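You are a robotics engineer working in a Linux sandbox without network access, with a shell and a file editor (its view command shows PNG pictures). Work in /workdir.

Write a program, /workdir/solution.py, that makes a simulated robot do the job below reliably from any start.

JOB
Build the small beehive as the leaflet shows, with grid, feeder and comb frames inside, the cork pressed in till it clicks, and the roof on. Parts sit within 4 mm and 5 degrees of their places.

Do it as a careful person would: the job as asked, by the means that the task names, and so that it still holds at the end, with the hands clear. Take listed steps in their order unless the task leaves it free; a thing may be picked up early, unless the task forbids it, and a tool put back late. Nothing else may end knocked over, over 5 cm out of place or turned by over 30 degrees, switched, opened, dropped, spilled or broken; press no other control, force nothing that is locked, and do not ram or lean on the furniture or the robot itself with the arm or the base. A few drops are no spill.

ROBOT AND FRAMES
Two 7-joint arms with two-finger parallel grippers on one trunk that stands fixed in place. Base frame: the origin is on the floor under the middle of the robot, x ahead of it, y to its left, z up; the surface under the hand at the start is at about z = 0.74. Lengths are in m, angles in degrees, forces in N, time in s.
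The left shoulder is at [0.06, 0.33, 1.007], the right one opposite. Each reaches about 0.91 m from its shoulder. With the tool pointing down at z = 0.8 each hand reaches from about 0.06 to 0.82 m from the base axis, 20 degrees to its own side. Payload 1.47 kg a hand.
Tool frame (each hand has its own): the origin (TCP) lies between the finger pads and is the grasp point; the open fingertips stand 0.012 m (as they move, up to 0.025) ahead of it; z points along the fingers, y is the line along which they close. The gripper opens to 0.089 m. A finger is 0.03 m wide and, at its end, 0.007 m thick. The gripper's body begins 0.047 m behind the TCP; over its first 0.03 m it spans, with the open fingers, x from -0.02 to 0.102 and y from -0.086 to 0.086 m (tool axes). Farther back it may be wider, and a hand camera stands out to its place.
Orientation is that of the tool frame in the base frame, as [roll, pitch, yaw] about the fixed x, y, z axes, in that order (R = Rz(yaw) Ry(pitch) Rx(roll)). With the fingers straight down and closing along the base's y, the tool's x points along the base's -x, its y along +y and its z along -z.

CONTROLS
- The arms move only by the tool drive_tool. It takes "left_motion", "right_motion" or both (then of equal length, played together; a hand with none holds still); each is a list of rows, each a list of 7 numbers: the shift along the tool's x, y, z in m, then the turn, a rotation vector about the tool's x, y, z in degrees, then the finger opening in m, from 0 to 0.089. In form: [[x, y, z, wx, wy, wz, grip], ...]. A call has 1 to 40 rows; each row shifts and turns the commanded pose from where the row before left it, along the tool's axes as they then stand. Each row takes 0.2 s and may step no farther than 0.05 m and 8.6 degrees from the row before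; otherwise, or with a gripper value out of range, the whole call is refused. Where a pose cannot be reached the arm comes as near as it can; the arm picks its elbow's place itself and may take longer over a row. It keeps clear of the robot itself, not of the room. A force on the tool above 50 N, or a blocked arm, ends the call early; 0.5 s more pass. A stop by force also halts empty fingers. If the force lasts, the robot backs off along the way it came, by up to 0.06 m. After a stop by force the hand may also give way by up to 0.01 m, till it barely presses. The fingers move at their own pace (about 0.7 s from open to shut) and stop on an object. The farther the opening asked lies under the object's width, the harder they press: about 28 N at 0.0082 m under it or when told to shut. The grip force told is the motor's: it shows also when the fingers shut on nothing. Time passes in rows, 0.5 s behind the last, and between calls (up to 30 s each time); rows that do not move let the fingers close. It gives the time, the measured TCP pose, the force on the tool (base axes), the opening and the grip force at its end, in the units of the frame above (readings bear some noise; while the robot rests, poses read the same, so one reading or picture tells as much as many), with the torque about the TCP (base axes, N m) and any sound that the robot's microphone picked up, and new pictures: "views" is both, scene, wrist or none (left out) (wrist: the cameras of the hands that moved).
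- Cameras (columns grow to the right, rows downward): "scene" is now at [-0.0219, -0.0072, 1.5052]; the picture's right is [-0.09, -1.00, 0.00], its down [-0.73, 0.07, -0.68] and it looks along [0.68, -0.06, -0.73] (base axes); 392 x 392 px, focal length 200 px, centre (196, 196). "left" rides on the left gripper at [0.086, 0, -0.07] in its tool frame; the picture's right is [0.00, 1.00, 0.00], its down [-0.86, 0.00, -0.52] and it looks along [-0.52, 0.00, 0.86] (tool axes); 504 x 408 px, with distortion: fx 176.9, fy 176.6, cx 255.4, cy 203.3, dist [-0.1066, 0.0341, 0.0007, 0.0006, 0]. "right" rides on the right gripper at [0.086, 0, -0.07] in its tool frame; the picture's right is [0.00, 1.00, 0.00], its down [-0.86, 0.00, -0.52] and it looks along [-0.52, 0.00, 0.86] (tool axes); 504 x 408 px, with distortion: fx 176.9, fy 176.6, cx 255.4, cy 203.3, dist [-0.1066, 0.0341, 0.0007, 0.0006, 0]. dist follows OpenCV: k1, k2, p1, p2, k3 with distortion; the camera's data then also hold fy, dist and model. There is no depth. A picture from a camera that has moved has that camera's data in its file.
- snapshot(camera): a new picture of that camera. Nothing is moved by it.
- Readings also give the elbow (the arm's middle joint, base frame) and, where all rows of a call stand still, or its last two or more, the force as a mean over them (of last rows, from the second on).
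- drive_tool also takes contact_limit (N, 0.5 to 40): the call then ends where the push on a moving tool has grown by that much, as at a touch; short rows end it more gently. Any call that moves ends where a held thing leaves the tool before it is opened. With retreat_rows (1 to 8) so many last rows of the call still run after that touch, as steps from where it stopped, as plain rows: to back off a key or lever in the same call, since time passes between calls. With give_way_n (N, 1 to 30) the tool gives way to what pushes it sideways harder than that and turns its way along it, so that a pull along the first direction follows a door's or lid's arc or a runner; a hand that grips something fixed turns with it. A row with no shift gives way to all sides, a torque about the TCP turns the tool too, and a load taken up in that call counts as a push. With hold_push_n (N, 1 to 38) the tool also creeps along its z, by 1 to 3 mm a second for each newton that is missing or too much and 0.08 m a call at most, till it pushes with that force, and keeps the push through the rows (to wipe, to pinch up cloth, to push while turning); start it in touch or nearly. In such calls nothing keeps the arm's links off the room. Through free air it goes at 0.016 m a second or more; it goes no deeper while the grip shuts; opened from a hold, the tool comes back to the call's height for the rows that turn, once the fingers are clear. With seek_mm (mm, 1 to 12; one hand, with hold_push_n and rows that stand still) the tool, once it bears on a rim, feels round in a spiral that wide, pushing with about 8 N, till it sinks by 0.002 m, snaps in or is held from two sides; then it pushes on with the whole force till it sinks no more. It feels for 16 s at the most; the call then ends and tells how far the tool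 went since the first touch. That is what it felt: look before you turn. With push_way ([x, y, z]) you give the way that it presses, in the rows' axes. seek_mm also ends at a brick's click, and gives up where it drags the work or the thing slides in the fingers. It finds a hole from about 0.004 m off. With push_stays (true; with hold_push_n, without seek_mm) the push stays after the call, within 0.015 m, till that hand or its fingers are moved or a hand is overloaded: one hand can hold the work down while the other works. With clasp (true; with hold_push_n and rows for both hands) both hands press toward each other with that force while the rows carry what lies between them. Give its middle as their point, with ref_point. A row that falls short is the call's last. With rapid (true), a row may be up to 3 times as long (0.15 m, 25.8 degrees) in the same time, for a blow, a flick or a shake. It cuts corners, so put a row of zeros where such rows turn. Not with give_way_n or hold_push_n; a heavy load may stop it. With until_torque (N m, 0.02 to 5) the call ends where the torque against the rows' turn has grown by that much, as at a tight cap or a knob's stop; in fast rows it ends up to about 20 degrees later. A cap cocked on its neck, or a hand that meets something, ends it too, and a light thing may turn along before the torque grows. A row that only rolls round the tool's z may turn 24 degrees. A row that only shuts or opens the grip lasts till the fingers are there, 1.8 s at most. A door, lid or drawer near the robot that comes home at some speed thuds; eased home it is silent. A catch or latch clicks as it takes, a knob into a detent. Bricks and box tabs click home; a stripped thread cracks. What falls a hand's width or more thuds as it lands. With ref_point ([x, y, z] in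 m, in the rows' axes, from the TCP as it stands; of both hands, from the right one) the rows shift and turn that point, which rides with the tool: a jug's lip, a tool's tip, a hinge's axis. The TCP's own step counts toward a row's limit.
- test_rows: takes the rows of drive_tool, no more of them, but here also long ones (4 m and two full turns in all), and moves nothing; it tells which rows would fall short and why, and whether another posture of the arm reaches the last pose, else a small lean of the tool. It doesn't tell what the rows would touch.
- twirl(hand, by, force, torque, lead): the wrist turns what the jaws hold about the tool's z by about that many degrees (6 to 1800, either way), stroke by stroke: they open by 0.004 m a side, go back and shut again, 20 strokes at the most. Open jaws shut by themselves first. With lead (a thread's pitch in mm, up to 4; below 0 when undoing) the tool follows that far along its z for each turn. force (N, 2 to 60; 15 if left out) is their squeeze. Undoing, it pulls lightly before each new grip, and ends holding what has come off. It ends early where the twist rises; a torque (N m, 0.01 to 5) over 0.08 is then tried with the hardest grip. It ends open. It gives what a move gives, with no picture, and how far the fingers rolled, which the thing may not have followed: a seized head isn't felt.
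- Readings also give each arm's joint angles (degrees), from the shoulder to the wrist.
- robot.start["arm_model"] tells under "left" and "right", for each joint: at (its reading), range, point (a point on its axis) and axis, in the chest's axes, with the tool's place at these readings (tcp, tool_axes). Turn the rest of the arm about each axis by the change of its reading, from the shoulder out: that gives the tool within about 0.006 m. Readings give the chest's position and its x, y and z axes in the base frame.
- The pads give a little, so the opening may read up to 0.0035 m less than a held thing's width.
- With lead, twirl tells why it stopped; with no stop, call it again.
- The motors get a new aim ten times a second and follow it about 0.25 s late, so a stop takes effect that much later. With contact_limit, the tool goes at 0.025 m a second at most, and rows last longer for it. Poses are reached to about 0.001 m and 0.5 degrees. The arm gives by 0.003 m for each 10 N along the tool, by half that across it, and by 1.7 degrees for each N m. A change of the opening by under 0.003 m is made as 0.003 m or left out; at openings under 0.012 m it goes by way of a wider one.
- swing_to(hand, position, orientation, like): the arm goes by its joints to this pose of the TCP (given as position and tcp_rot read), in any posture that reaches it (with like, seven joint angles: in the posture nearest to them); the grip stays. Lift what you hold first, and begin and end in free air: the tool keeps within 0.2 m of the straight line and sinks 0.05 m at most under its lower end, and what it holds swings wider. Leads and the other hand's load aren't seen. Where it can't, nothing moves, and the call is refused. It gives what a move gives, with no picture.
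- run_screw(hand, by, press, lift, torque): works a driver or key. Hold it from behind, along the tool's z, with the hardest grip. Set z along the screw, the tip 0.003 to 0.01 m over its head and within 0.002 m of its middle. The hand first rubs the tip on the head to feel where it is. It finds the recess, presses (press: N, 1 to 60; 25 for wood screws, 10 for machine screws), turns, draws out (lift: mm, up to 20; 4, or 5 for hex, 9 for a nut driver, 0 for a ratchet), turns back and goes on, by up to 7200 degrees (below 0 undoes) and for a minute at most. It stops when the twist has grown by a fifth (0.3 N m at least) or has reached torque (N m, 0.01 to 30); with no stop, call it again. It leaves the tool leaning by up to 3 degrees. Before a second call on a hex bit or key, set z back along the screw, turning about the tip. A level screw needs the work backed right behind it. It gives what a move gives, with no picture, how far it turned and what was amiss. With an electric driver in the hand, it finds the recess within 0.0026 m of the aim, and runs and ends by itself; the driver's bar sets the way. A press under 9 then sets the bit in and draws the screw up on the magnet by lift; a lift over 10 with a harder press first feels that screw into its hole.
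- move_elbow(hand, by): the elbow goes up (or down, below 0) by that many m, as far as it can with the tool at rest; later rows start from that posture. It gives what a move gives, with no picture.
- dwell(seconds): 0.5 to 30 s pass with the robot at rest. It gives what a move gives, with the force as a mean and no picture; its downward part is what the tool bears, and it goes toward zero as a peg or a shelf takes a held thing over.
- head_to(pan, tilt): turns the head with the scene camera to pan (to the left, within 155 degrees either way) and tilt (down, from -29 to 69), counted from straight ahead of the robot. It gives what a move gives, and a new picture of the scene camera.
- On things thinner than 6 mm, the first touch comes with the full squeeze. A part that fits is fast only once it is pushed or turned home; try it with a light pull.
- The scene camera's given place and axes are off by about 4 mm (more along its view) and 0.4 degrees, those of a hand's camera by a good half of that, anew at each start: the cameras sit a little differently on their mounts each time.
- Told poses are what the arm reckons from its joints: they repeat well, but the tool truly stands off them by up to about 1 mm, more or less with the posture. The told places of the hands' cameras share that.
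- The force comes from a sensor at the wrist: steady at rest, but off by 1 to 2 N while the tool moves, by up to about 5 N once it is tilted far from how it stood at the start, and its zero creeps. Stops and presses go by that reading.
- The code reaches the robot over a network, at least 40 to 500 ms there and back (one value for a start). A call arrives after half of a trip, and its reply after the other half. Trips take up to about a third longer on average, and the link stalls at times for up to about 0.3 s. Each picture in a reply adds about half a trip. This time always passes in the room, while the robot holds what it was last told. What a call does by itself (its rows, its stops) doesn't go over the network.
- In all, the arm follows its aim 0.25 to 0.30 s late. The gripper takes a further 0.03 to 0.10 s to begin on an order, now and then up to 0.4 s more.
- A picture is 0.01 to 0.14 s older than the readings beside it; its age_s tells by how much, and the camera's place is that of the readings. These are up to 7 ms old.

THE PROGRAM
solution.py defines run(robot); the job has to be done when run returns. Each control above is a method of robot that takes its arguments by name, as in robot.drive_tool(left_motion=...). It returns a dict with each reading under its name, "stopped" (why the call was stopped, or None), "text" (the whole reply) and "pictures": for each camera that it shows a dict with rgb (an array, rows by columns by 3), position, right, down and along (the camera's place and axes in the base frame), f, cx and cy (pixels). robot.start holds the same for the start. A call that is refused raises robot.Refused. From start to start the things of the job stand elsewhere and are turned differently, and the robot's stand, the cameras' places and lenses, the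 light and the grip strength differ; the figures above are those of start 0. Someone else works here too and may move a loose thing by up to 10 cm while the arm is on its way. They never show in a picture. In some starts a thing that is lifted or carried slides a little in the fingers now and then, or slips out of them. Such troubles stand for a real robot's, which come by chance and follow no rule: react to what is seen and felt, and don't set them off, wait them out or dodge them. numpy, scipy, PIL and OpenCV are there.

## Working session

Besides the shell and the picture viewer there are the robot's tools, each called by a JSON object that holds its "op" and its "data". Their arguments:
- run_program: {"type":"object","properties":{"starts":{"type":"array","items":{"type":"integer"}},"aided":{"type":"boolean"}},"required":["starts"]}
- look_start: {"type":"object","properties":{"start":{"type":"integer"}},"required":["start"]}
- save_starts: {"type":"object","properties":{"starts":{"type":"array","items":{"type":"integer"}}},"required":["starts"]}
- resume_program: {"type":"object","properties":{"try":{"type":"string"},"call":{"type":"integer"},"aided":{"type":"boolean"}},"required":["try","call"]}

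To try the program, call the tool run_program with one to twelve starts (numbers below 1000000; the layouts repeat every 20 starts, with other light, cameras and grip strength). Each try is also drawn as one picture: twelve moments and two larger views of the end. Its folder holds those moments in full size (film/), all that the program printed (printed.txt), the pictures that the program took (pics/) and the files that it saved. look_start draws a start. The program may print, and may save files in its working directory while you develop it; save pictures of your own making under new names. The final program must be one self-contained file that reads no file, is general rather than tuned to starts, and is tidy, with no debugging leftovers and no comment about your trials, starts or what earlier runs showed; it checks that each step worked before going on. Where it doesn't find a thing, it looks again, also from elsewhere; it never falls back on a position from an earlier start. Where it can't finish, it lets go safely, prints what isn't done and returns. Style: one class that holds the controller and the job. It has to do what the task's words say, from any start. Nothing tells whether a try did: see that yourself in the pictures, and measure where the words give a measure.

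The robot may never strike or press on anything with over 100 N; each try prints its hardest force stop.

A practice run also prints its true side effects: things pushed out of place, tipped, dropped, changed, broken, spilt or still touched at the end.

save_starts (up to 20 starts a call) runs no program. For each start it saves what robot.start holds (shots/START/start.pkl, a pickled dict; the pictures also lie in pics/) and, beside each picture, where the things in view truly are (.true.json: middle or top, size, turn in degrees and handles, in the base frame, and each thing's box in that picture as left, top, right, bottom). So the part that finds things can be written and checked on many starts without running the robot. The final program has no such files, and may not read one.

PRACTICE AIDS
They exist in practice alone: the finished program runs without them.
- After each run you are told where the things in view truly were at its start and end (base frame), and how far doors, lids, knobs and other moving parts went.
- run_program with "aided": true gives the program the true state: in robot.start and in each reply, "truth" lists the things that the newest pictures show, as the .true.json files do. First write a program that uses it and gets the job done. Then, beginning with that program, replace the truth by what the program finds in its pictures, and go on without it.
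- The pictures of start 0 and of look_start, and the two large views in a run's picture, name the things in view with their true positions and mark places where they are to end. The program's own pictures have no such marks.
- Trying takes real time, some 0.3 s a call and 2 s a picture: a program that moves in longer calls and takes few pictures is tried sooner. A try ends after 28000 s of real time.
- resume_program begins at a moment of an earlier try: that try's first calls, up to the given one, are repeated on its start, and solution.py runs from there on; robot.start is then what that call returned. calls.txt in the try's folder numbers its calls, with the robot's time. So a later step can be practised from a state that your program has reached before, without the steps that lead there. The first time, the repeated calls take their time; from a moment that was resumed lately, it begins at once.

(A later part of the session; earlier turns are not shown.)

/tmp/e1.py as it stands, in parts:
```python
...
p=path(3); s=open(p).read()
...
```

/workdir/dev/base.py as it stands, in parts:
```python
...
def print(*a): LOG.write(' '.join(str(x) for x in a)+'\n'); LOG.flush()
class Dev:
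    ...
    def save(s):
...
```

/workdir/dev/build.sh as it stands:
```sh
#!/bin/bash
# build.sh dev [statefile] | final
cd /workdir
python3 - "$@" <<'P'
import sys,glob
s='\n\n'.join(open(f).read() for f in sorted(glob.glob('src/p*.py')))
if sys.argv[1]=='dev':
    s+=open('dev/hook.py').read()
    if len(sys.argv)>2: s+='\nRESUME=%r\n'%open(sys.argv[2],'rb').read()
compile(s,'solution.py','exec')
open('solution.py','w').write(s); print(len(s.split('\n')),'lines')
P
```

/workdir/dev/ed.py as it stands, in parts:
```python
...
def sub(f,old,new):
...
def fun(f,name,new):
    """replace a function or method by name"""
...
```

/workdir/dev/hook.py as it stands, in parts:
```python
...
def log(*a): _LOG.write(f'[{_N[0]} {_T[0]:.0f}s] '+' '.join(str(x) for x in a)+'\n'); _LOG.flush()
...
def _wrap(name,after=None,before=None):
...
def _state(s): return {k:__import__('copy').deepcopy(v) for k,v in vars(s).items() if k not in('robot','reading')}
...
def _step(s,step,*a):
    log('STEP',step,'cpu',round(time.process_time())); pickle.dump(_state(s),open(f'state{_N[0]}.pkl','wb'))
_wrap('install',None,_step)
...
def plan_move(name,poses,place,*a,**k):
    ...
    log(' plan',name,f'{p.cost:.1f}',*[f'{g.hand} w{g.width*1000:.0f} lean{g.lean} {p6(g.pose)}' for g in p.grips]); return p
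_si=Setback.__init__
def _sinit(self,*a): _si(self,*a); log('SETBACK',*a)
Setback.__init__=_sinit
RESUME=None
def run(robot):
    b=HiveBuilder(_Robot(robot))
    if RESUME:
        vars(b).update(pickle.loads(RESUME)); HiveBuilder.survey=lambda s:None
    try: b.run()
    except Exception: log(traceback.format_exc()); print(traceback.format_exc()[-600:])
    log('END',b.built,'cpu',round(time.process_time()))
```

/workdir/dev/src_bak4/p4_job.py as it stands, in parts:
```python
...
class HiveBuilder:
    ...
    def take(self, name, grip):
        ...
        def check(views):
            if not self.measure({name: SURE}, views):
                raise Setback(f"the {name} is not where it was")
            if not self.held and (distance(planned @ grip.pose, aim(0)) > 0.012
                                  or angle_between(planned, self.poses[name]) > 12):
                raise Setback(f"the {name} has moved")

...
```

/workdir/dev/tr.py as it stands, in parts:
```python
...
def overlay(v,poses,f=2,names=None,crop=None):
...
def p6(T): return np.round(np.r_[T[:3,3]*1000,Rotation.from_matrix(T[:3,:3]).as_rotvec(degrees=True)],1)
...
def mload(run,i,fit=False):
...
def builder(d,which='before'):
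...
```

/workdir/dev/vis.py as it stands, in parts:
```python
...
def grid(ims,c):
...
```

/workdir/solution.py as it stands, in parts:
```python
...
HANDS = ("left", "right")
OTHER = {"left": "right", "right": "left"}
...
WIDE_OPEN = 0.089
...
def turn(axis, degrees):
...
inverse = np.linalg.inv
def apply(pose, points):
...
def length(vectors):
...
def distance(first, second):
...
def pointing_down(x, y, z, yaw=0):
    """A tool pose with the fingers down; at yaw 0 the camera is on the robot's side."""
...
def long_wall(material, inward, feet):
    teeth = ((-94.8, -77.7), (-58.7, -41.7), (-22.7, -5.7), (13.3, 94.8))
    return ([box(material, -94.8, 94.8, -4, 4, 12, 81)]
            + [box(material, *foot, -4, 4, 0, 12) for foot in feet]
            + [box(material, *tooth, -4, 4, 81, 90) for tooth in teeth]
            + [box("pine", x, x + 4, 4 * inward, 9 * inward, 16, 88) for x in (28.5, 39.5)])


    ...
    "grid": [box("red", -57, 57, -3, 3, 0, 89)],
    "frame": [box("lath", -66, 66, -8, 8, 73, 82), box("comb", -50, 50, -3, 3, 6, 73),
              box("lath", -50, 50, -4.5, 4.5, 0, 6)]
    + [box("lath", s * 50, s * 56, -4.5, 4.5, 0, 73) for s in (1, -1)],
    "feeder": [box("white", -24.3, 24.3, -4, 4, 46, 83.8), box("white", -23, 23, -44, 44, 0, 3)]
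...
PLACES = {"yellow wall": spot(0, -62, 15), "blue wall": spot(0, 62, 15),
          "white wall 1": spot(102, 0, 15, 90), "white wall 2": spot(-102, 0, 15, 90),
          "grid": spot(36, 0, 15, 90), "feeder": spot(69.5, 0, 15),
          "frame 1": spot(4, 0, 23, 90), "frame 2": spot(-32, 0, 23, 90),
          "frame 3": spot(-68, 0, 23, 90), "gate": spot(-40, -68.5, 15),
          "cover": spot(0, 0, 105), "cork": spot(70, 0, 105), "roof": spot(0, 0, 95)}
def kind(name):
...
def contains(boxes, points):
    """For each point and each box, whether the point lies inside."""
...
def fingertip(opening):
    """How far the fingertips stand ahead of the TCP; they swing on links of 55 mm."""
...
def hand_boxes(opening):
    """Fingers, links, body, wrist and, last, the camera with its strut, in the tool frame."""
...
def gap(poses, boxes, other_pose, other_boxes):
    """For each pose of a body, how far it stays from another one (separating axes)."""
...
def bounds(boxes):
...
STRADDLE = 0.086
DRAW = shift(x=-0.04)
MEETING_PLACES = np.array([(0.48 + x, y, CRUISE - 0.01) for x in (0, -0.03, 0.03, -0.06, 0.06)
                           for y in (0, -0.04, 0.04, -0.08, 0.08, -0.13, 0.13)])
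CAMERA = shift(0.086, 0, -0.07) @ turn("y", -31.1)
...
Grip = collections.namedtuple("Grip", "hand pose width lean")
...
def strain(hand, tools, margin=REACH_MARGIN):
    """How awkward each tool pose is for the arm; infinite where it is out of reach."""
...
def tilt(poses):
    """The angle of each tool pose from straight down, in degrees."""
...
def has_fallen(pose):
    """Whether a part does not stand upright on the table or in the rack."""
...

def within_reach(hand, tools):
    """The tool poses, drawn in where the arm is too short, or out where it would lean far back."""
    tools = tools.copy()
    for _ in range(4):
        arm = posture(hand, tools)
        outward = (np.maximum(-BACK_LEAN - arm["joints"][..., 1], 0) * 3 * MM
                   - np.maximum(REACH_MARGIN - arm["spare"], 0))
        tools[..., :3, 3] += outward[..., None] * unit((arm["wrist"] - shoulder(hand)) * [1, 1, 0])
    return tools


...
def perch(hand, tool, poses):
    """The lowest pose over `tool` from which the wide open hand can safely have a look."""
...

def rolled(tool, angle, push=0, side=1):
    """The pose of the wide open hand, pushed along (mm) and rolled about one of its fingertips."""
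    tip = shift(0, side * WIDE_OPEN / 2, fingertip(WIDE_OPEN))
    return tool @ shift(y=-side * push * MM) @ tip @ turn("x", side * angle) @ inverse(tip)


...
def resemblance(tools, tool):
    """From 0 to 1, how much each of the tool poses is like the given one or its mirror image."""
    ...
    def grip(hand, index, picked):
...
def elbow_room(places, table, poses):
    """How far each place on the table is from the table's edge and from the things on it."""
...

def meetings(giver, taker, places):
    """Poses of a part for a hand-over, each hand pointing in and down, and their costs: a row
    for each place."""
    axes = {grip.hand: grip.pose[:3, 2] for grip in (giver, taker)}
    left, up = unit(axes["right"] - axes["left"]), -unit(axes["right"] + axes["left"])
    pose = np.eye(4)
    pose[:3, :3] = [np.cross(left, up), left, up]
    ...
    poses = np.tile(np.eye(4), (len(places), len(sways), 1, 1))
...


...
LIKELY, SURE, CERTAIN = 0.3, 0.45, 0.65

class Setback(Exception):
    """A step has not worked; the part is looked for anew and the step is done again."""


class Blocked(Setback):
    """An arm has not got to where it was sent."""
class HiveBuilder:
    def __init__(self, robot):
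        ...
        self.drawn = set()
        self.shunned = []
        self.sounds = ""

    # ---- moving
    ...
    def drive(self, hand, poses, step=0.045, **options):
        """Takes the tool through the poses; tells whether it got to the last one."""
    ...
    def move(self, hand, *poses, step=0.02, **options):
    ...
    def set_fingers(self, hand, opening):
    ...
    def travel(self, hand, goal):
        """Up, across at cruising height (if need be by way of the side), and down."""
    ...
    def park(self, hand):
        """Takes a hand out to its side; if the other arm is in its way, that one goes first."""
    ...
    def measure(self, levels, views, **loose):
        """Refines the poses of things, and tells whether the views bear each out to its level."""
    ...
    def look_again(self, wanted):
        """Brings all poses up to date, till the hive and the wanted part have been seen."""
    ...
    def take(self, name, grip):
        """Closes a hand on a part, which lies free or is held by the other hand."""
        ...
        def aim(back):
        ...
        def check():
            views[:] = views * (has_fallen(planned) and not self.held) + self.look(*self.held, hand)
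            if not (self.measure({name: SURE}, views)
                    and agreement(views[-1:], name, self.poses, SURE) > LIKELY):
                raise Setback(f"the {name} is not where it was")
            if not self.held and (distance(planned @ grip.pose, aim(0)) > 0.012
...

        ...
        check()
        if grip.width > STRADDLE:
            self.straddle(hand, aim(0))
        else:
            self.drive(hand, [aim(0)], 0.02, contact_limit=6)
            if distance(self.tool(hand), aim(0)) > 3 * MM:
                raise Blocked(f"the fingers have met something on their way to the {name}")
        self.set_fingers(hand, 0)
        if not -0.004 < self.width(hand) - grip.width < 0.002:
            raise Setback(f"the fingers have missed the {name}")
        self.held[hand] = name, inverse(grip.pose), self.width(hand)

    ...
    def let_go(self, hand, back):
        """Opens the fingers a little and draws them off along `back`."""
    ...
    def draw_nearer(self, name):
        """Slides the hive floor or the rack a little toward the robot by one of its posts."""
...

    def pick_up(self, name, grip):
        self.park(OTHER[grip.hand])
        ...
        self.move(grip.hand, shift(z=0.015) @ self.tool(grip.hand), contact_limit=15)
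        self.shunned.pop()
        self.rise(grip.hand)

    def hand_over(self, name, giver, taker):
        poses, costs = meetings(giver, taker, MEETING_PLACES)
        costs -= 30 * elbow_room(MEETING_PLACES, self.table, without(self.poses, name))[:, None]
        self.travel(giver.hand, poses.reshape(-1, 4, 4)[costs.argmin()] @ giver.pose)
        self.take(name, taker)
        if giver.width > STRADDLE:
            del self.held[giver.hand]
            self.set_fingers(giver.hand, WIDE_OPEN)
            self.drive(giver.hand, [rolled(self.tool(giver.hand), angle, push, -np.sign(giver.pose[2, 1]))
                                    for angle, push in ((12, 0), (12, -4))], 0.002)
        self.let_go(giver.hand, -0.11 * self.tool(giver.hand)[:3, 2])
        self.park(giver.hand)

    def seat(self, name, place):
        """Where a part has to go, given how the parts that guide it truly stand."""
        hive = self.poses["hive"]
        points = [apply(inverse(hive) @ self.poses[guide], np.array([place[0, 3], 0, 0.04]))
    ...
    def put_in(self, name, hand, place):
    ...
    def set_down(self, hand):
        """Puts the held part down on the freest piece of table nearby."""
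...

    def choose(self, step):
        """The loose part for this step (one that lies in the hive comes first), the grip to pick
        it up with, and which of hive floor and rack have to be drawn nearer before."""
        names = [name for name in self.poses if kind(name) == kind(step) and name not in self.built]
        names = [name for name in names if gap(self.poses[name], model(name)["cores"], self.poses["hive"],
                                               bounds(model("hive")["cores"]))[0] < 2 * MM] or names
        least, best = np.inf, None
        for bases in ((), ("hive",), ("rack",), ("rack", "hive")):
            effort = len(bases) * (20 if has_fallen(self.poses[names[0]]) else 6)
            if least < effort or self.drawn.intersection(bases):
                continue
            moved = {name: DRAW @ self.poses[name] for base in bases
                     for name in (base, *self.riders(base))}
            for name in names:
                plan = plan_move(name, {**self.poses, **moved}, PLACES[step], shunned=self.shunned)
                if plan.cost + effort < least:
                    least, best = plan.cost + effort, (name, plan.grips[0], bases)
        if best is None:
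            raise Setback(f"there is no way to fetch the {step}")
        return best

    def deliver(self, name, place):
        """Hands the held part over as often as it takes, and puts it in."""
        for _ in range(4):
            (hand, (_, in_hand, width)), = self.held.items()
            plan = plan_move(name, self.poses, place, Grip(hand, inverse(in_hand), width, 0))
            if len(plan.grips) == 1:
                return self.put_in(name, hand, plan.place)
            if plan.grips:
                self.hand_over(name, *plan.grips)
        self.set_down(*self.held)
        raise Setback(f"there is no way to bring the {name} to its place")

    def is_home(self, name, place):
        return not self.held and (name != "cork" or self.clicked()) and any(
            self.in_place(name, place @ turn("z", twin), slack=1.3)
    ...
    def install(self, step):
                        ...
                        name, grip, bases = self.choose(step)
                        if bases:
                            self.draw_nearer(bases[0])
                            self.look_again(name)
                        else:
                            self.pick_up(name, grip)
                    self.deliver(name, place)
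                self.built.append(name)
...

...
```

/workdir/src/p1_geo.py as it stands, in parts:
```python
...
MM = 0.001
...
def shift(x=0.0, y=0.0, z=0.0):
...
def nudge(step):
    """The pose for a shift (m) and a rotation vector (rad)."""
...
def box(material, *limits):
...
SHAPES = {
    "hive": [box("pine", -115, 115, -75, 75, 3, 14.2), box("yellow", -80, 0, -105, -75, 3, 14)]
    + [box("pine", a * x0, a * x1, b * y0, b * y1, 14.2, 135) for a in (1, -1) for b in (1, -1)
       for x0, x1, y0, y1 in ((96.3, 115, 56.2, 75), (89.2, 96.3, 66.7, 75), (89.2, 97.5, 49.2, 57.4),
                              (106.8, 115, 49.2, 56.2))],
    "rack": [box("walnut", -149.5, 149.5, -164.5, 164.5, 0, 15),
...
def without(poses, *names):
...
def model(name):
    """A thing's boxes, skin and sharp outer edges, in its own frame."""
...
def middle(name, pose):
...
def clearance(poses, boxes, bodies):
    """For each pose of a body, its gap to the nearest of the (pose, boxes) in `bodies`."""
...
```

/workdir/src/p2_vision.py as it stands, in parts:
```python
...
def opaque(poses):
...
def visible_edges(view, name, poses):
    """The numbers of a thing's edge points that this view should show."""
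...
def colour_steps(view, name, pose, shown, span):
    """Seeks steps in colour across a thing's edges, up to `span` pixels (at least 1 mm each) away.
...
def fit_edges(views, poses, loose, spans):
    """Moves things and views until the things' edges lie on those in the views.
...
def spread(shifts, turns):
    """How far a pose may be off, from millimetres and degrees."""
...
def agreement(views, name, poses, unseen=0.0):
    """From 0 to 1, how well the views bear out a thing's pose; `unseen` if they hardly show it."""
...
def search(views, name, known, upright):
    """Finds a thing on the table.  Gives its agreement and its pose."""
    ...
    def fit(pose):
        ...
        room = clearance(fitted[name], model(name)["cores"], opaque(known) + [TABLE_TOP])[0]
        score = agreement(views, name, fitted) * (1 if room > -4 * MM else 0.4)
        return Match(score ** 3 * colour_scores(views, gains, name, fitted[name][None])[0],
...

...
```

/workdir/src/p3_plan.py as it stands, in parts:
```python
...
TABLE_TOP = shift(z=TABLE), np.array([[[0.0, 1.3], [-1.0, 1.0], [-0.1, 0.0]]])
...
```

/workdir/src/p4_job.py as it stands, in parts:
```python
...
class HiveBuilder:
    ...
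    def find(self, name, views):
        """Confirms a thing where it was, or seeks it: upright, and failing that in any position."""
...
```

```bash
cd /workdir/dev && export OMP_NUM_THREADS=1 OPENBLAS_NUM_THREADS=1; cat > fs.py <<'EOF'
"""fs.py run i name [upright]: replay a search, show candidates"""
from tr import *
import tr
d=mload(sys.argv[1],sys.argv[2]); V=d['views']; b=builder(d,'after'); n=sys.argv[3]
b.find('rack',V)
ag=tr.agreement
def a2(v,nn,p,*a):
    r=ag(v,nn,p); C.append((round(float(r),2),round(1000*float(clearance(p[nn],model(nn)['cores'],opaque(without(p,nn))+[TABLE_TOP])[0])),p6(p[nn]@shift(*model(nn)['middle'])).round().astype(int).tolist())); return r
tr.agreement=a2; C=[]
t=time.time(); s,p=search(V,n,b.poses,len(sys.argv)>4); print(len(C),*sorted(C)[::-1][:6]); print(round(s,2),p6(p@shift(*model(n)['middle'])),round(time.time()-t))
EOF
python3 fs.py 020_start2 12 gate; python3 fs.py 020_start5 4 "yellow wall"; python3 fs.py 020_start0 4 "yellow wall"; python3 fs.py 020_start0 46 "frame 1";  grep "find m.* yellow" ../runs/020_start5/log.txt;  python3 zf.py 020_start5 "yellow wall" 110 4 7
```

```text
10 (0.86, -18, [443, 218, 746, -3, 151, 97]) (0.83, 0, [443, 218, 746, 66, -1, 3]) (0.83, 0, [443, 218, 746, 66, -1, 2]) (0.83, 0, [442, 218, 746, 66, 0, 3]) (0.66, 0, [442, 227, 765, -114, -2, -1]) (0.64, -1, [442, 228, 765, 0, 95, -151])
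0.83 [442.8 218.  746.1  66.   -0.6   2.4] 5
60 (0.92, -7, [560, 88, 799, -36, 36, -88]) (0.92, -7, [560, 88, 799, -36, 36, -88]) (0.92, -7, [560, 88, 799, -36, 36, -88]) (0.92, -7, [560, 88, 799, -36, 36, -88]) (0.92, -7, [560, 88, 799, -36, 36, -88]) (0.92, -7, [560, 88, 799, -36, 36, -88])
0.59 [ 559.9   88.1  799.2 -102.6  -97.2   41.9] 16
40 (0.78, 0, [624, -34, 798, 10, 19, 120]) (0.64, 1, [622, -35, 799, -16, 9, -59]) (0.63, 0, [622, -35, 799, -16, 9, -59]) (0.63, 0, [622, -35, 799, -16, 9, -59]) (0.62, -4, [627, -34, 796, 10, 22, 118]) (0.62, -4, [626, -34, 796, 10, 23, 118])
0.78 [623.8 -34.4 798.5  10.1  18.7 119.9] 12
60 (0.65, 0, [461, 171, 796, 1, 0, 80]) (0.65, 0, [461, 171, 796, 0, 0, -100]) (0.64, 0, [461, 171, 796, 0, 0, -100]) (0.45, -4, [461, 171, 801, 116, -136, -2]) (0.45, -4, [461, 171, 801, -136, -115, 2]) (0.42, -6, [463, 172, 797, -116, 132, 6])
0.65 [461.  171.2 795.8  -0.3   0.4 -99.5] 13
[76 182s]  find m4 yellow wall True (559.9 88.1 799.2 -102.8 -97.5 41.6) 0.58
[117 286s]  find m7 yellow wall True (560.1 87.7 799.0 -35.8 36.5 -87.3) 0.92
[154 381s]  find m10 yellow wall True (557.5 86.7 798.4 -39.8 43.6 -87.9) 0.91
```

View /workdir/view/a.png

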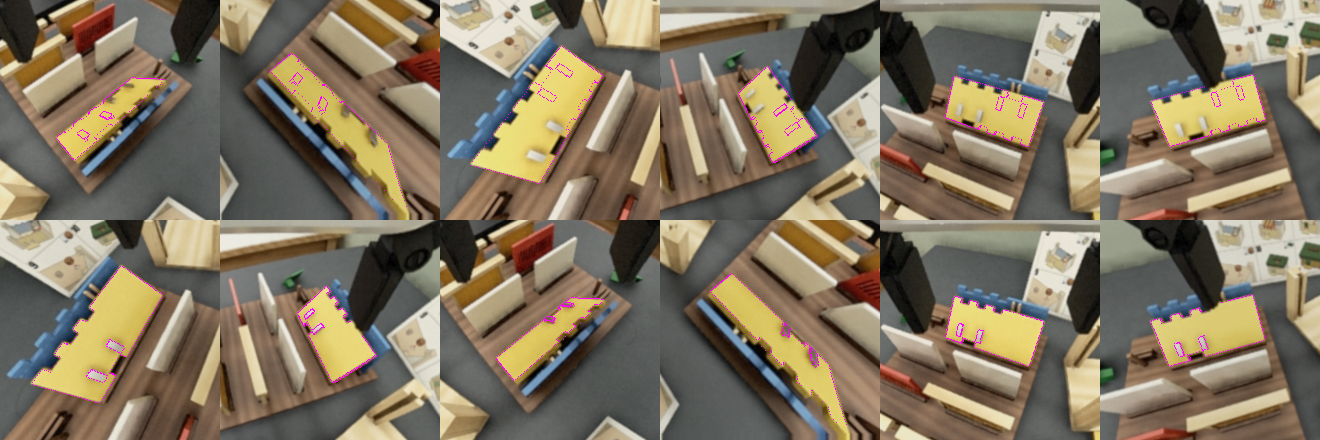

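```bash
cd /workdir/dev && export OMP_NUM_THREADS=1 OPENBLAS_NUM_THREADS=1; python3 - <<'EOF'
from ed import *
sub(2,"(1 if room > -4 * MM else 0.4)","np.interp(room / MM, (-20, -4), (0.4, 1))")
from tr import *
ims=[]
for run,i,k in (('020_start0',67,1),('020_start0',70,0)):
    d=mload(run,i,True); v=d['views'][k]; ims.append(overlay(v,d['after']['poses'],3,['frame 1'],(620,480)))
import re
L=open('/workdir/runs/020_start4/log.txt').read()
for m in list(re.finditer(r' m(\d+) \w\w \| (frame \d)',L))[0:3:2]:
    d=mload('020_start4',m[1],True); ims.append(overlay(d['views'][1],d['after']['poses'],3,[m[2]],(620,480)))
vis.save('a',vis.grid(ims,2))
EOF
```

```text
(no output)
```

View /workdir/view/a.png

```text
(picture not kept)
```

```bash
cd /workdir/dev && export OMP_NUM_THREADS=1 OPENBLAS_NUM_THREADS=1; cat > c3.py <<'EOF'
from tr import *
import re
D=[]
for run,i in (('020_start0',55),('020_start0',68),('020_start0',38),('020_start5',4),('020_start2',9)):
    d=mload(run,i); P=d['after']['poses']; n='frame 1'; L=open(f'/workdir/runs/{run}/log.txt').read()
    for nn,q in re.findall(rf'find m{i} (.*) True \(([^)]*)\)',L):
        q=np.array(q.split(),float); P[nn]=nudge([*q[:3]*MM,*np.radians(q[3:])])@shift(*-model(nn)['middle'])
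    D.append((d['views'],P,n))
for run,i in (('020_start0',67),('020_start0',70)):
    d=mload(run,i,True); D.append((d['views'],d['after']['poses'],'frame 1'))
p=dict(ear=66,bar=8,zb=73,xi=50,xo=56,t=4.5,zl=6,c=3,top=82)
def ev(p):
    SHAPES['frame']=[box("lath", -p['ear'], p['ear'], -p['bar'], p['bar'], p['zb'], p['top']), box("comb", -p['xi'], p['xi'], -p['c'], p['c'], p['zl'], p['zb']), box("lath", -p['xi'], p['xi'], -p['t'], p['t'], 0, p['zl'])]+[box("lath", s*p['xi'], s*p['xo'], -p['t'], p['t'], 0, p['zb']) for s in (1, -1)]
    model.cache_clear(); out=[]
    for V,P,n in D:
        V2,P2,_=fit_edges(V,P,[([n],shift(*middle(n,P[n])),spread(1,1))],(2,2))
        tot=cnt=0
        for v in V2:
            e=visible_edges(v,n,P2)
            if len(e):
                _,_,m,w=colour_steps(v,n,P2[n],e,1); tot+=((w>0.03)*np.exp(-(m/0.7)**2)).max(1).sum(); cnt+=len(e)
        out.append((tot/cnt,agreement(V2,n,P2)))
    return np.mean(out,0)
best=ev(p); print(best)
for step in (1,0.5):
    for k in p:
        for s in (1,-1):
            while True:
                q={**p,k:p[k]+s*step}; r=ev(q)
                if r[0]>best[0]+0.002: p,best=q,r
                else: break
    print(p,best,flush=True)
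EOF
timeout 560 python3 c3.py
```

```text
[0.54019538 0.73972824]
{'ear': 66, 'bar': 8, 'zb': 72, 'xi': 50, 'xo': 56, 't': 4.5, 'zl': 8, 'c': 3, 'top': 82} [0.60114736 0.78407983]
{'ear': 66, 'bar': 8, 'zb': 72, 'xi': 50, 'xo': 56.5, 't': 4.0, 'zl': 8, 'c': 3, 'top': 82} [0.61284174 0.78946488]
```

```bash
cd /workdir/dev && cat > /tmp/e8.py <<'EOF'
from ed import *
sub(1,'''    "frame": [box("lath", -66, 66, -8, 8, 73, 82), box("comb", -50, 50, -3, 3, 6, 73),
              box("lath", -50, 50, -4.5, 4.5, 0, 6)]
    + [box("lath", s * 50, s * 56, -4.5, 4.5, 0, 73) for s in (1, -1)],''','''    "frame": [box("lath", -66, 66, -8, 8, 72, 82), box("comb", -50, 50, -3, 3, 8, 72),
              box("lath", -50, 50, -4.2, 4.2, 0, 8)]
    + [box("lath", s * 50, s * 56.2, -4.2, 4.2, 0, 72) for s in (1, -1)],''')
sub(1,"-4, 4, 12, 81)","-4, 4, 12, 80.5)"); sub(1,"-4, 4, 81, 90)","-4, 4, 80.5, 90)")
sub(4,'''            if not (self.measure({name: SURE}, views)
                    and agreement(views[-1:], name, self.poses, SURE) > LIKELY):
''','''            if not self.measure({name: SURE}, views):
''')
sub(4,'''        if grip.width > STRADDLE:
            self.straddle(hand, aim(0))
        else:
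            self.drive(hand, [aim(0)], 0.02, contact_limit=6)
            if distance(self.tool(hand), aim(0)) > 3 * MM:
                raise Blocked(f"the fingers have met something on their way to the {name}")
''','''        if grip.width > STRADDLE:
            self.straddle(hand, aim(0), np.sign(grip.pose[2, 1]))
        else:
            if self.drive(hand, [aim(0)], 0.02, contact_limit=6) and grip.width > 0.07:
                self.drive(hand, [shift(z=-0.008) @ aim(0)], MM, contact_limit=3)
                self.drive(hand, [shift(z=0.002) @ self.tool(hand)])
            if (inverse(self.tool(hand)) @ aim(0))[2, 3] > 3 * MM:
                raise Blocked(f"the fingers have met something on their way to the {name}")
''')
fun(4,'straddle','''
    def straddle(self, hand, goal, side):
        """Gets the fingers round a flat plate that is as wide as they open: one goes down beside
        it and pushes it along, and the other is pressed down over the far edge."""
        self.move(hand, shift(z=0.02) @ rolled(goal, side, 8, -5))
        self.drive(hand, [rolled(goal, side, 8, -5)], 0.003, contact_limit=8)
        self.drive(hand, [shift(z=-sink * MM) @ rolled(goal, side, angle, push)
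                          for angle, push, sink in STRADDLE_WAY], 0.0015)
''')
sub(3,"def rolled(tool, angle, push=0, side=1):","def rolled(tool, side, angle, push):")
sub(4,'''

class Setback(''','''# Roll (degrees), push and sinking (mm) of a hand that straddles a flat plate.
STRADDLE_WAY = ((8, 3, 0), (4, 4, 0), (0, 5, 0), (-3, 6, 0), (-6, 8, 2), (-8, 10, 4), (-4, 10, 6),
                (0, 10, 6), (0, 10, 0))


class Setback(''')
fun(4,'hand_over','''
    def hand_over(self, name, giver, taker):
        """Passes a part on, away from the hive and the table's edge."""
        poses, costs = meetings(giver, taker, MEETING_PLACES)
        costs -= 30 * elbow_room(MEETING_PLACES, self.table,
                                 without(self.poses, "rack", *PLACES))[:, None]
        self.travel(giver.hand, poses.reshape(-1, 4, 4)[costs.argmin()] @ giver.pose)
        self.take(name, taker)
        if giver.width > STRADDLE:
            del self.held[giver.hand]
            self.set_fingers(giver.hand, WIDE_OPEN)
            self.drive(giver.hand, [rolled(self.tool(giver.hand), -np.sign(giver.pose[2, 1]), 12, push)
                                    for push in (0, -4)], 0.002)
        self.let_go(giver.hand, -0.11 * self.tool(giver.hand)[:3, 2])
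        self.park(giver.hand)
''')
fun(4,'deliver','''
    def deliver(self, name, place):
        """Hands the held part over as often as it takes, and puts it in."""
        while True:
            (hand, (_, in_hand, width)), = self.held.items()
            plan = plan_move(name, self.poses, place, Grip(hand, inverse(in_hand), width, 0))
            if len(plan.grips) == 1:
                return self.put_in(name, hand, plan.place)
            if not plan.grips or self.hand_overs >= 3:
                self.set_down(hand)
                raise Setback(f"the {name} has to be picked up anew")
            self.hand_overs += 1
            self.hand_over(name, *plan.grips)
''')
sub(4,'''        self.shunned.pop()
''','''        self.shunned.pop()
        self.hand_overs = 0
''')
sub(4,'''        self.shunned = []
''','''        self.shunned = []
        self.hand_overs = 0
''')
sub(3,'''for x in (0, -0.03, 0.03, -0.06, 0.06)
                           for y in (0, -0.04, 0.04, -0.08, 0.08, -0.13, 0.13)])''','''for x in (0, -0.04, 0.04, 0.08, 0.12)
                           for y in sorted(np.linspace(-0.25, 0.25, 11), key=abs)])''')
sub(3,'''def meetings(giver''','''def plan_rake(name, poses, table, shunned):
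    """A hand, its pose just over a part and a shift that drags the part into the open; or None."""
    pose, others = poses[name], without(poses, name)
    points, normals, _, _ = model(name)["skin"]
    points = apply(pose, points[normals @ pose[2, :3] > 0.55])
    points = points[np.argsort(length(points - points.mean(0)))[:32:4]]
    tools = np.array([pointing_down(*point, yaw) @ turn("y", lean) for point in points
                      for yaw in range(0, 360, 30) for lean in (0, 25, -25)])
    tools = shift(z=0.012) @ tools @ shift(z=-fingertip(0))
    drags = np.array([(poses["hive"] @ turn("z", bearing))[:3, 0] * reach
                      for bearing in range(0, 360, 15) for reach in (0.04, 0.07, 0.1, 0.14)])
    ends = middle(name, pose) + drags
    merits = (np.minimum(elbow_room(ends, table, without(others, "rack")), 0.14) - length(drags) / 5
              - np.maximum(length(ends[:, :2]) - 0.68, 0))
    for drag in drags[np.argsort(-merits)]:
        way = np.array([shift(*share * drag) for share in np.linspace(0, 1, 6)])
        if clearance(way[1:] @ pose, model(name)["cores"], opaque(others)).min() < -5 * MM:
            continue
        room = clearance(way[:, None] @ tools, hand_boxes(0), opaque(others)).reshape(6, -1).min(0)
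        costs = np.array([strain(hand, way[:, None] @ tools).max(0) for hand in HANDS])
        costs += (np.where(room > 3 * MM, tilt(tools) / 25, np.inf) + np.linspace(0, 1, len(tools))
                  + sum(3 * resemblance(tools, tool) for tool in shunned))
        if costs.min() < np.inf:
            side, index = np.unravel_index(costs.argmin(), costs.shape)
            return HANDS[side], tools[index], shift(*drag)
    return None


def meetings(giver''')
sub(4,'''    def pick_up(self''','''    def rake(self, name):
        """Drags a fallen part into the open, with the shut fingers pressed on it."""
        plan = plan_rake(name, self.poses, self.table, self.shunned)
        if plan is None:
            raise Setback(f"there is no way to fetch the {name}")
        hand, tool, drag = plan
        self.shunned.append(tool)
        self.park(OTHER[hand])
        self.travel(hand, perch(hand, shift(z=0.04) @ tool, self.poses))
        self.set_fingers(hand, 0)
        self.move(hand, tool, contact_limit=6)
        self.drive(hand, [shift(z=-0.02) @ tool], 0.002, contact_limit=5)
        self.drive(hand, [drag @ self.tool(hand)], 0.004, hold_push_n=8,
                   push_way=(-tool[2, :3]).tolist())
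        self.drive(hand, [shift(z=0.06) @ self.tool(hand)], 0.01)
        self.poses[name] = drag @ self.poses[name]

    def pick_up(self''')
fun(4,'choose','''
    def choose(self, step):
        """The loose part for this step (one that lies in the hive comes first), the grip to pick
        it up with if there is any, and which of hive floor and rack have to be drawn nearer."""
        names = [name for name in self.poses if kind(name) == kind(step) and name not in self.built]
        if not names:
            raise Setback(f"the {step} has not been seen")
        hive = self.poses["hive"], bounds(model("hive")["cores"])
        names = [name for name in names
                 if gap(self.poses[name], model(name)["cores"], *hive)[0] < 2 * MM] or names
        names.sort(key=lambda name: not has_fallen(self.poses[name]))
        least, best = np.inf, (names[0], None, ())
        for bases in ((), ("hive",), ("rack",), ("rack", "hive")):
            effort = len(bases) * (20 if has_fallen(self.poses[names[0]]) else 6)
            if least < effort or self.drawn.intersection(bases):
                continue
            moved = {name: DRAW @ pose for base in bases for name, pose in self.poses.items()
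                     if name == base or stands_on(name, base, self.poses)}
            for name in names:
                plan = plan_move(name, {**self.poses, **moved}, PLACES[step], shunned=self.shunned)
                if plan.cost + effort < least:
                    least, best = plan.cost + effort, (name, plan.grips[0], bases)
        return best
''')
sub(3,'''def within_reach(hand''','''def stands_on(name, base, poses):
    """Whether a part's middle is over the hive floor or the rack."""
    point = middle(name, inverse(poses[base]) @ poses[name])
    return contains(model(base)["boxes"][:1, :2], point[None, :2]).item()


def within_reach(hand''')
sub(4,'''                        if bases:
                            self.draw_nearer(bases[0])
                            self.look_again(name)
                        else:
                            self.pick_up(name, grip)
''','''                        self.fetch(name, grip, bases)
''')
sub(4,'''    def deliver(self''','''    def fetch(self, name, grip, bases):
        """Picks a part up, or does the next thing that is needed for that."""
        if bases:
            self.draw_nearer(bases[0])
            self.look_again(name)
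        elif grip:
            self.pick_up(name, grip)
        else:
            self.rake(name)
            raise Setback(f"the {name} lay where it could not be gripped")

    def deliver(self''')
sub('/workdir/dev/hook.py','''_si=Setback''','''def _la(s,*a): pickle.dump(_state(s),open(f'state{_N[0]}.pkl','wb'))
_wrap('look_again',None,_la)
_si=Setback''')
sub('/workdir/dev/hook.py','''        vars(b).update(pickle.loads(RESUME)); HiveBuilder.survey=lambda s:None''','''        vars(b).update(pickle.loads(RESUME)); HiveBuilder.survey=lambda s:s.look_again(list(PLACES)[len(s.built)]) if LOOK else None''')
sub('/workdir/dev/hook.py','RESUME=None','RESUME=None; LOOK=True; LAST=99')
sub('/workdir/dev/hook.py','''    log('STEP',step,''','''    if len(s.built)>LAST: raise Setback('enough')
    log('STEP',step,''')
EOF
PYTHONPATH=.:$PYTHONPATH python3 /tmp/e8.py; cd ..; ls runs/019_start6/state*; dev/build.sh dev runs/019_start6/state112.pkl; echo "LAST=3" >> solution.py
```

```text
runs/019_start6/state112.pkl
runs/019_start6/state33.pkl
runs/019_start6/state65.pkl
runs/019_start6/state95.pkl
1833 lines
```

{"op": "resume_program", "data": {"try": "019_start6", "call": 112, "aided": true}}

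```text
start 6: the program ran to its end; ended at 683 s after 201 calls; force stops 0; side effects: none; picture: runs/021_start6/film.png
truly, at the start (base frame, m): hive floor middle [0.539, -0.063, 0.807], turned -88.0 degrees; yellow hive wall middle [0.523, 0.192, 0.8], turned -91.0 degrees; blue hive wall middle [0.586, 0.191, 0.8], turned -91.0 degrees; white hive wall middle [0.455, 0.306, 0.8], turned -91.0 degrees; white hive wall middle [0.454, 0.158, 0.8], turned -91.0 degrees; red queen grid middle [0.389, 0.307, 0.799], turned -91.0 degrees; comb frame middle [0.388, 0.159, 0.796], turned -91.0 degrees; comb frame middle [0.323, 0.308, 0.796], turned -91.0 degrees; comb frame middle [0.322, 0.16, 0.796], turned -91.0 degrees; green entrance gate middle [0.608, 0.437, 0.745], turned -167.0 degrees; bee feeder middle [0.333, -0.021, 0.782], turned 15.0 degrees; inner cover middle [0.414, -0.36, 0.753], turned -71.0 degrees; hive roof middle [0.687, -0.375, 0.775], turned 178.0 degrees; cork middle [0.385, -0.178, 0.752], turned -20.0 degrees; panel board middle [0.454, 0.232, 0.771], turned -91.0 degrees; leaflet middle [0.778, -0.041, 0.873], turned -90.0 degrees
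truly, at the end (base frame, m): hive floor middle [0.539, -0.063, 0.807], turned -88.0 degrees; yellow hive wall middle [0.49, -0.065, 0.8], turned -88.0 degrees; blue hive wall middle [0.614, -0.061, 0.8], turned -88.0 degrees; white hive wall middle [0.558, -0.164, 0.8], turned 2.0 degrees; white hive wall middle [0.55, 0.04, 0.8], turned 2.0 degrees; red queen grid middle [0.389, 0.307, 0.799], turned -91.0 degrees; comb frame middle [0.388, 0.159, 0.796], turned -91.0 degrees; comb frame middle [0.323, 0.308, 0.796], turned -91.0 degrees; comb frame middle [0.322, 0.16, 0.796], turned -91.0 degrees; green entrance gate middle [0.608, 0.437, 0.745], turned -167.0 degrees; bee feeder middle [0.333, -0.021, 0.782], turned 15.0 degrees; inner cover middle [0.414, -0.36, 0.753], turned -71.0 degrees; hive roof middle [0.687, -0.375, 0.775], turned 178.0 degrees; cork middle [0.385, -0.178, 0.752], turned -20.0 degrees; panel board middle [0.454, 0.232, 0.771], turned -91.0 degrees
Setback: the fingers have missed the white wall 1.
Setback: the white wall 1 is not where it was.
Setback: the white wall 1 is not where it was.
Stopped: enough. Not done: grid, feeder, frame 1, frame 2, frame 3, gate, cover, cork, roof.
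```

```bash
cd /workdir; ls; ls dev runs | head -150; wc -l src/* dev/src/* 2>/dev/null
```

```text
dev
pics
runs
shots
solution.py
src
start0
view
dev:
b1.py
b2.py
ba.py
ba2.py
ba3.py
base.py
big.py
build.sh
c1.py
c2.py
c3.py
col1.py
col2.py
col3.py
cols.pkl
cols2.pkl
cols3.pkl
cr.py
dims.py
e1.py
e2.py
e3.py
e4.py
e5.py
e6.py
e7.py
e8.py
ed.py
exp.sh
fs.py
hook.py
lay.py
lg.sh
m1.py
m2.pkl
m2.py
m2v.py
m3.pkl
m3.py
m4.py
m5.py
mc.py
mv.py
q1.py
q10.py
q2.py
q3.py
q4.py
q5.py
q5b.py
q6.py
q7.py
q8.py
q9.py
sm.sh
src_bak1
src_bak2
src_bak3
src_bak4
stress.py
stress.sh
t1.py
t2.py
t3.py
t4.py
t5.py
t6.py
t7.py
t8.py
t9.py
tr.py
vis.py
x1.py
x2.py
y1.py
y2.py
ylib.py
z1.py
z2.py
zf.py
zm.py
zz.py

runs:
002_start1
003_start6
004_start1
004_start10
004_start13
004_start6
005_start1
006_start18
007_start11
007_start19
007_start2
007_start4
007_start9
008_start6
009_start6
010_start6
011_start6
012_start1
012_start2
012_start8
013_start1
014_start1
014_start2
014_start4
014_start8
015_start0
015_start11
015_start12
015_start2
015_start3
015_start5
016_start3
017_start23
018_start23
019_start19
019_start6
020_start0
020_start10
020_start11
020_start2
020_start3
020_start4
020_start5
020_start7
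020_start8
020_start9
021_start6
  317 src/p1_geo.py
  438 src/p2_vision.py
  406 src/p3_plan.py
  579 src/p4_job.py
 1740 total
```

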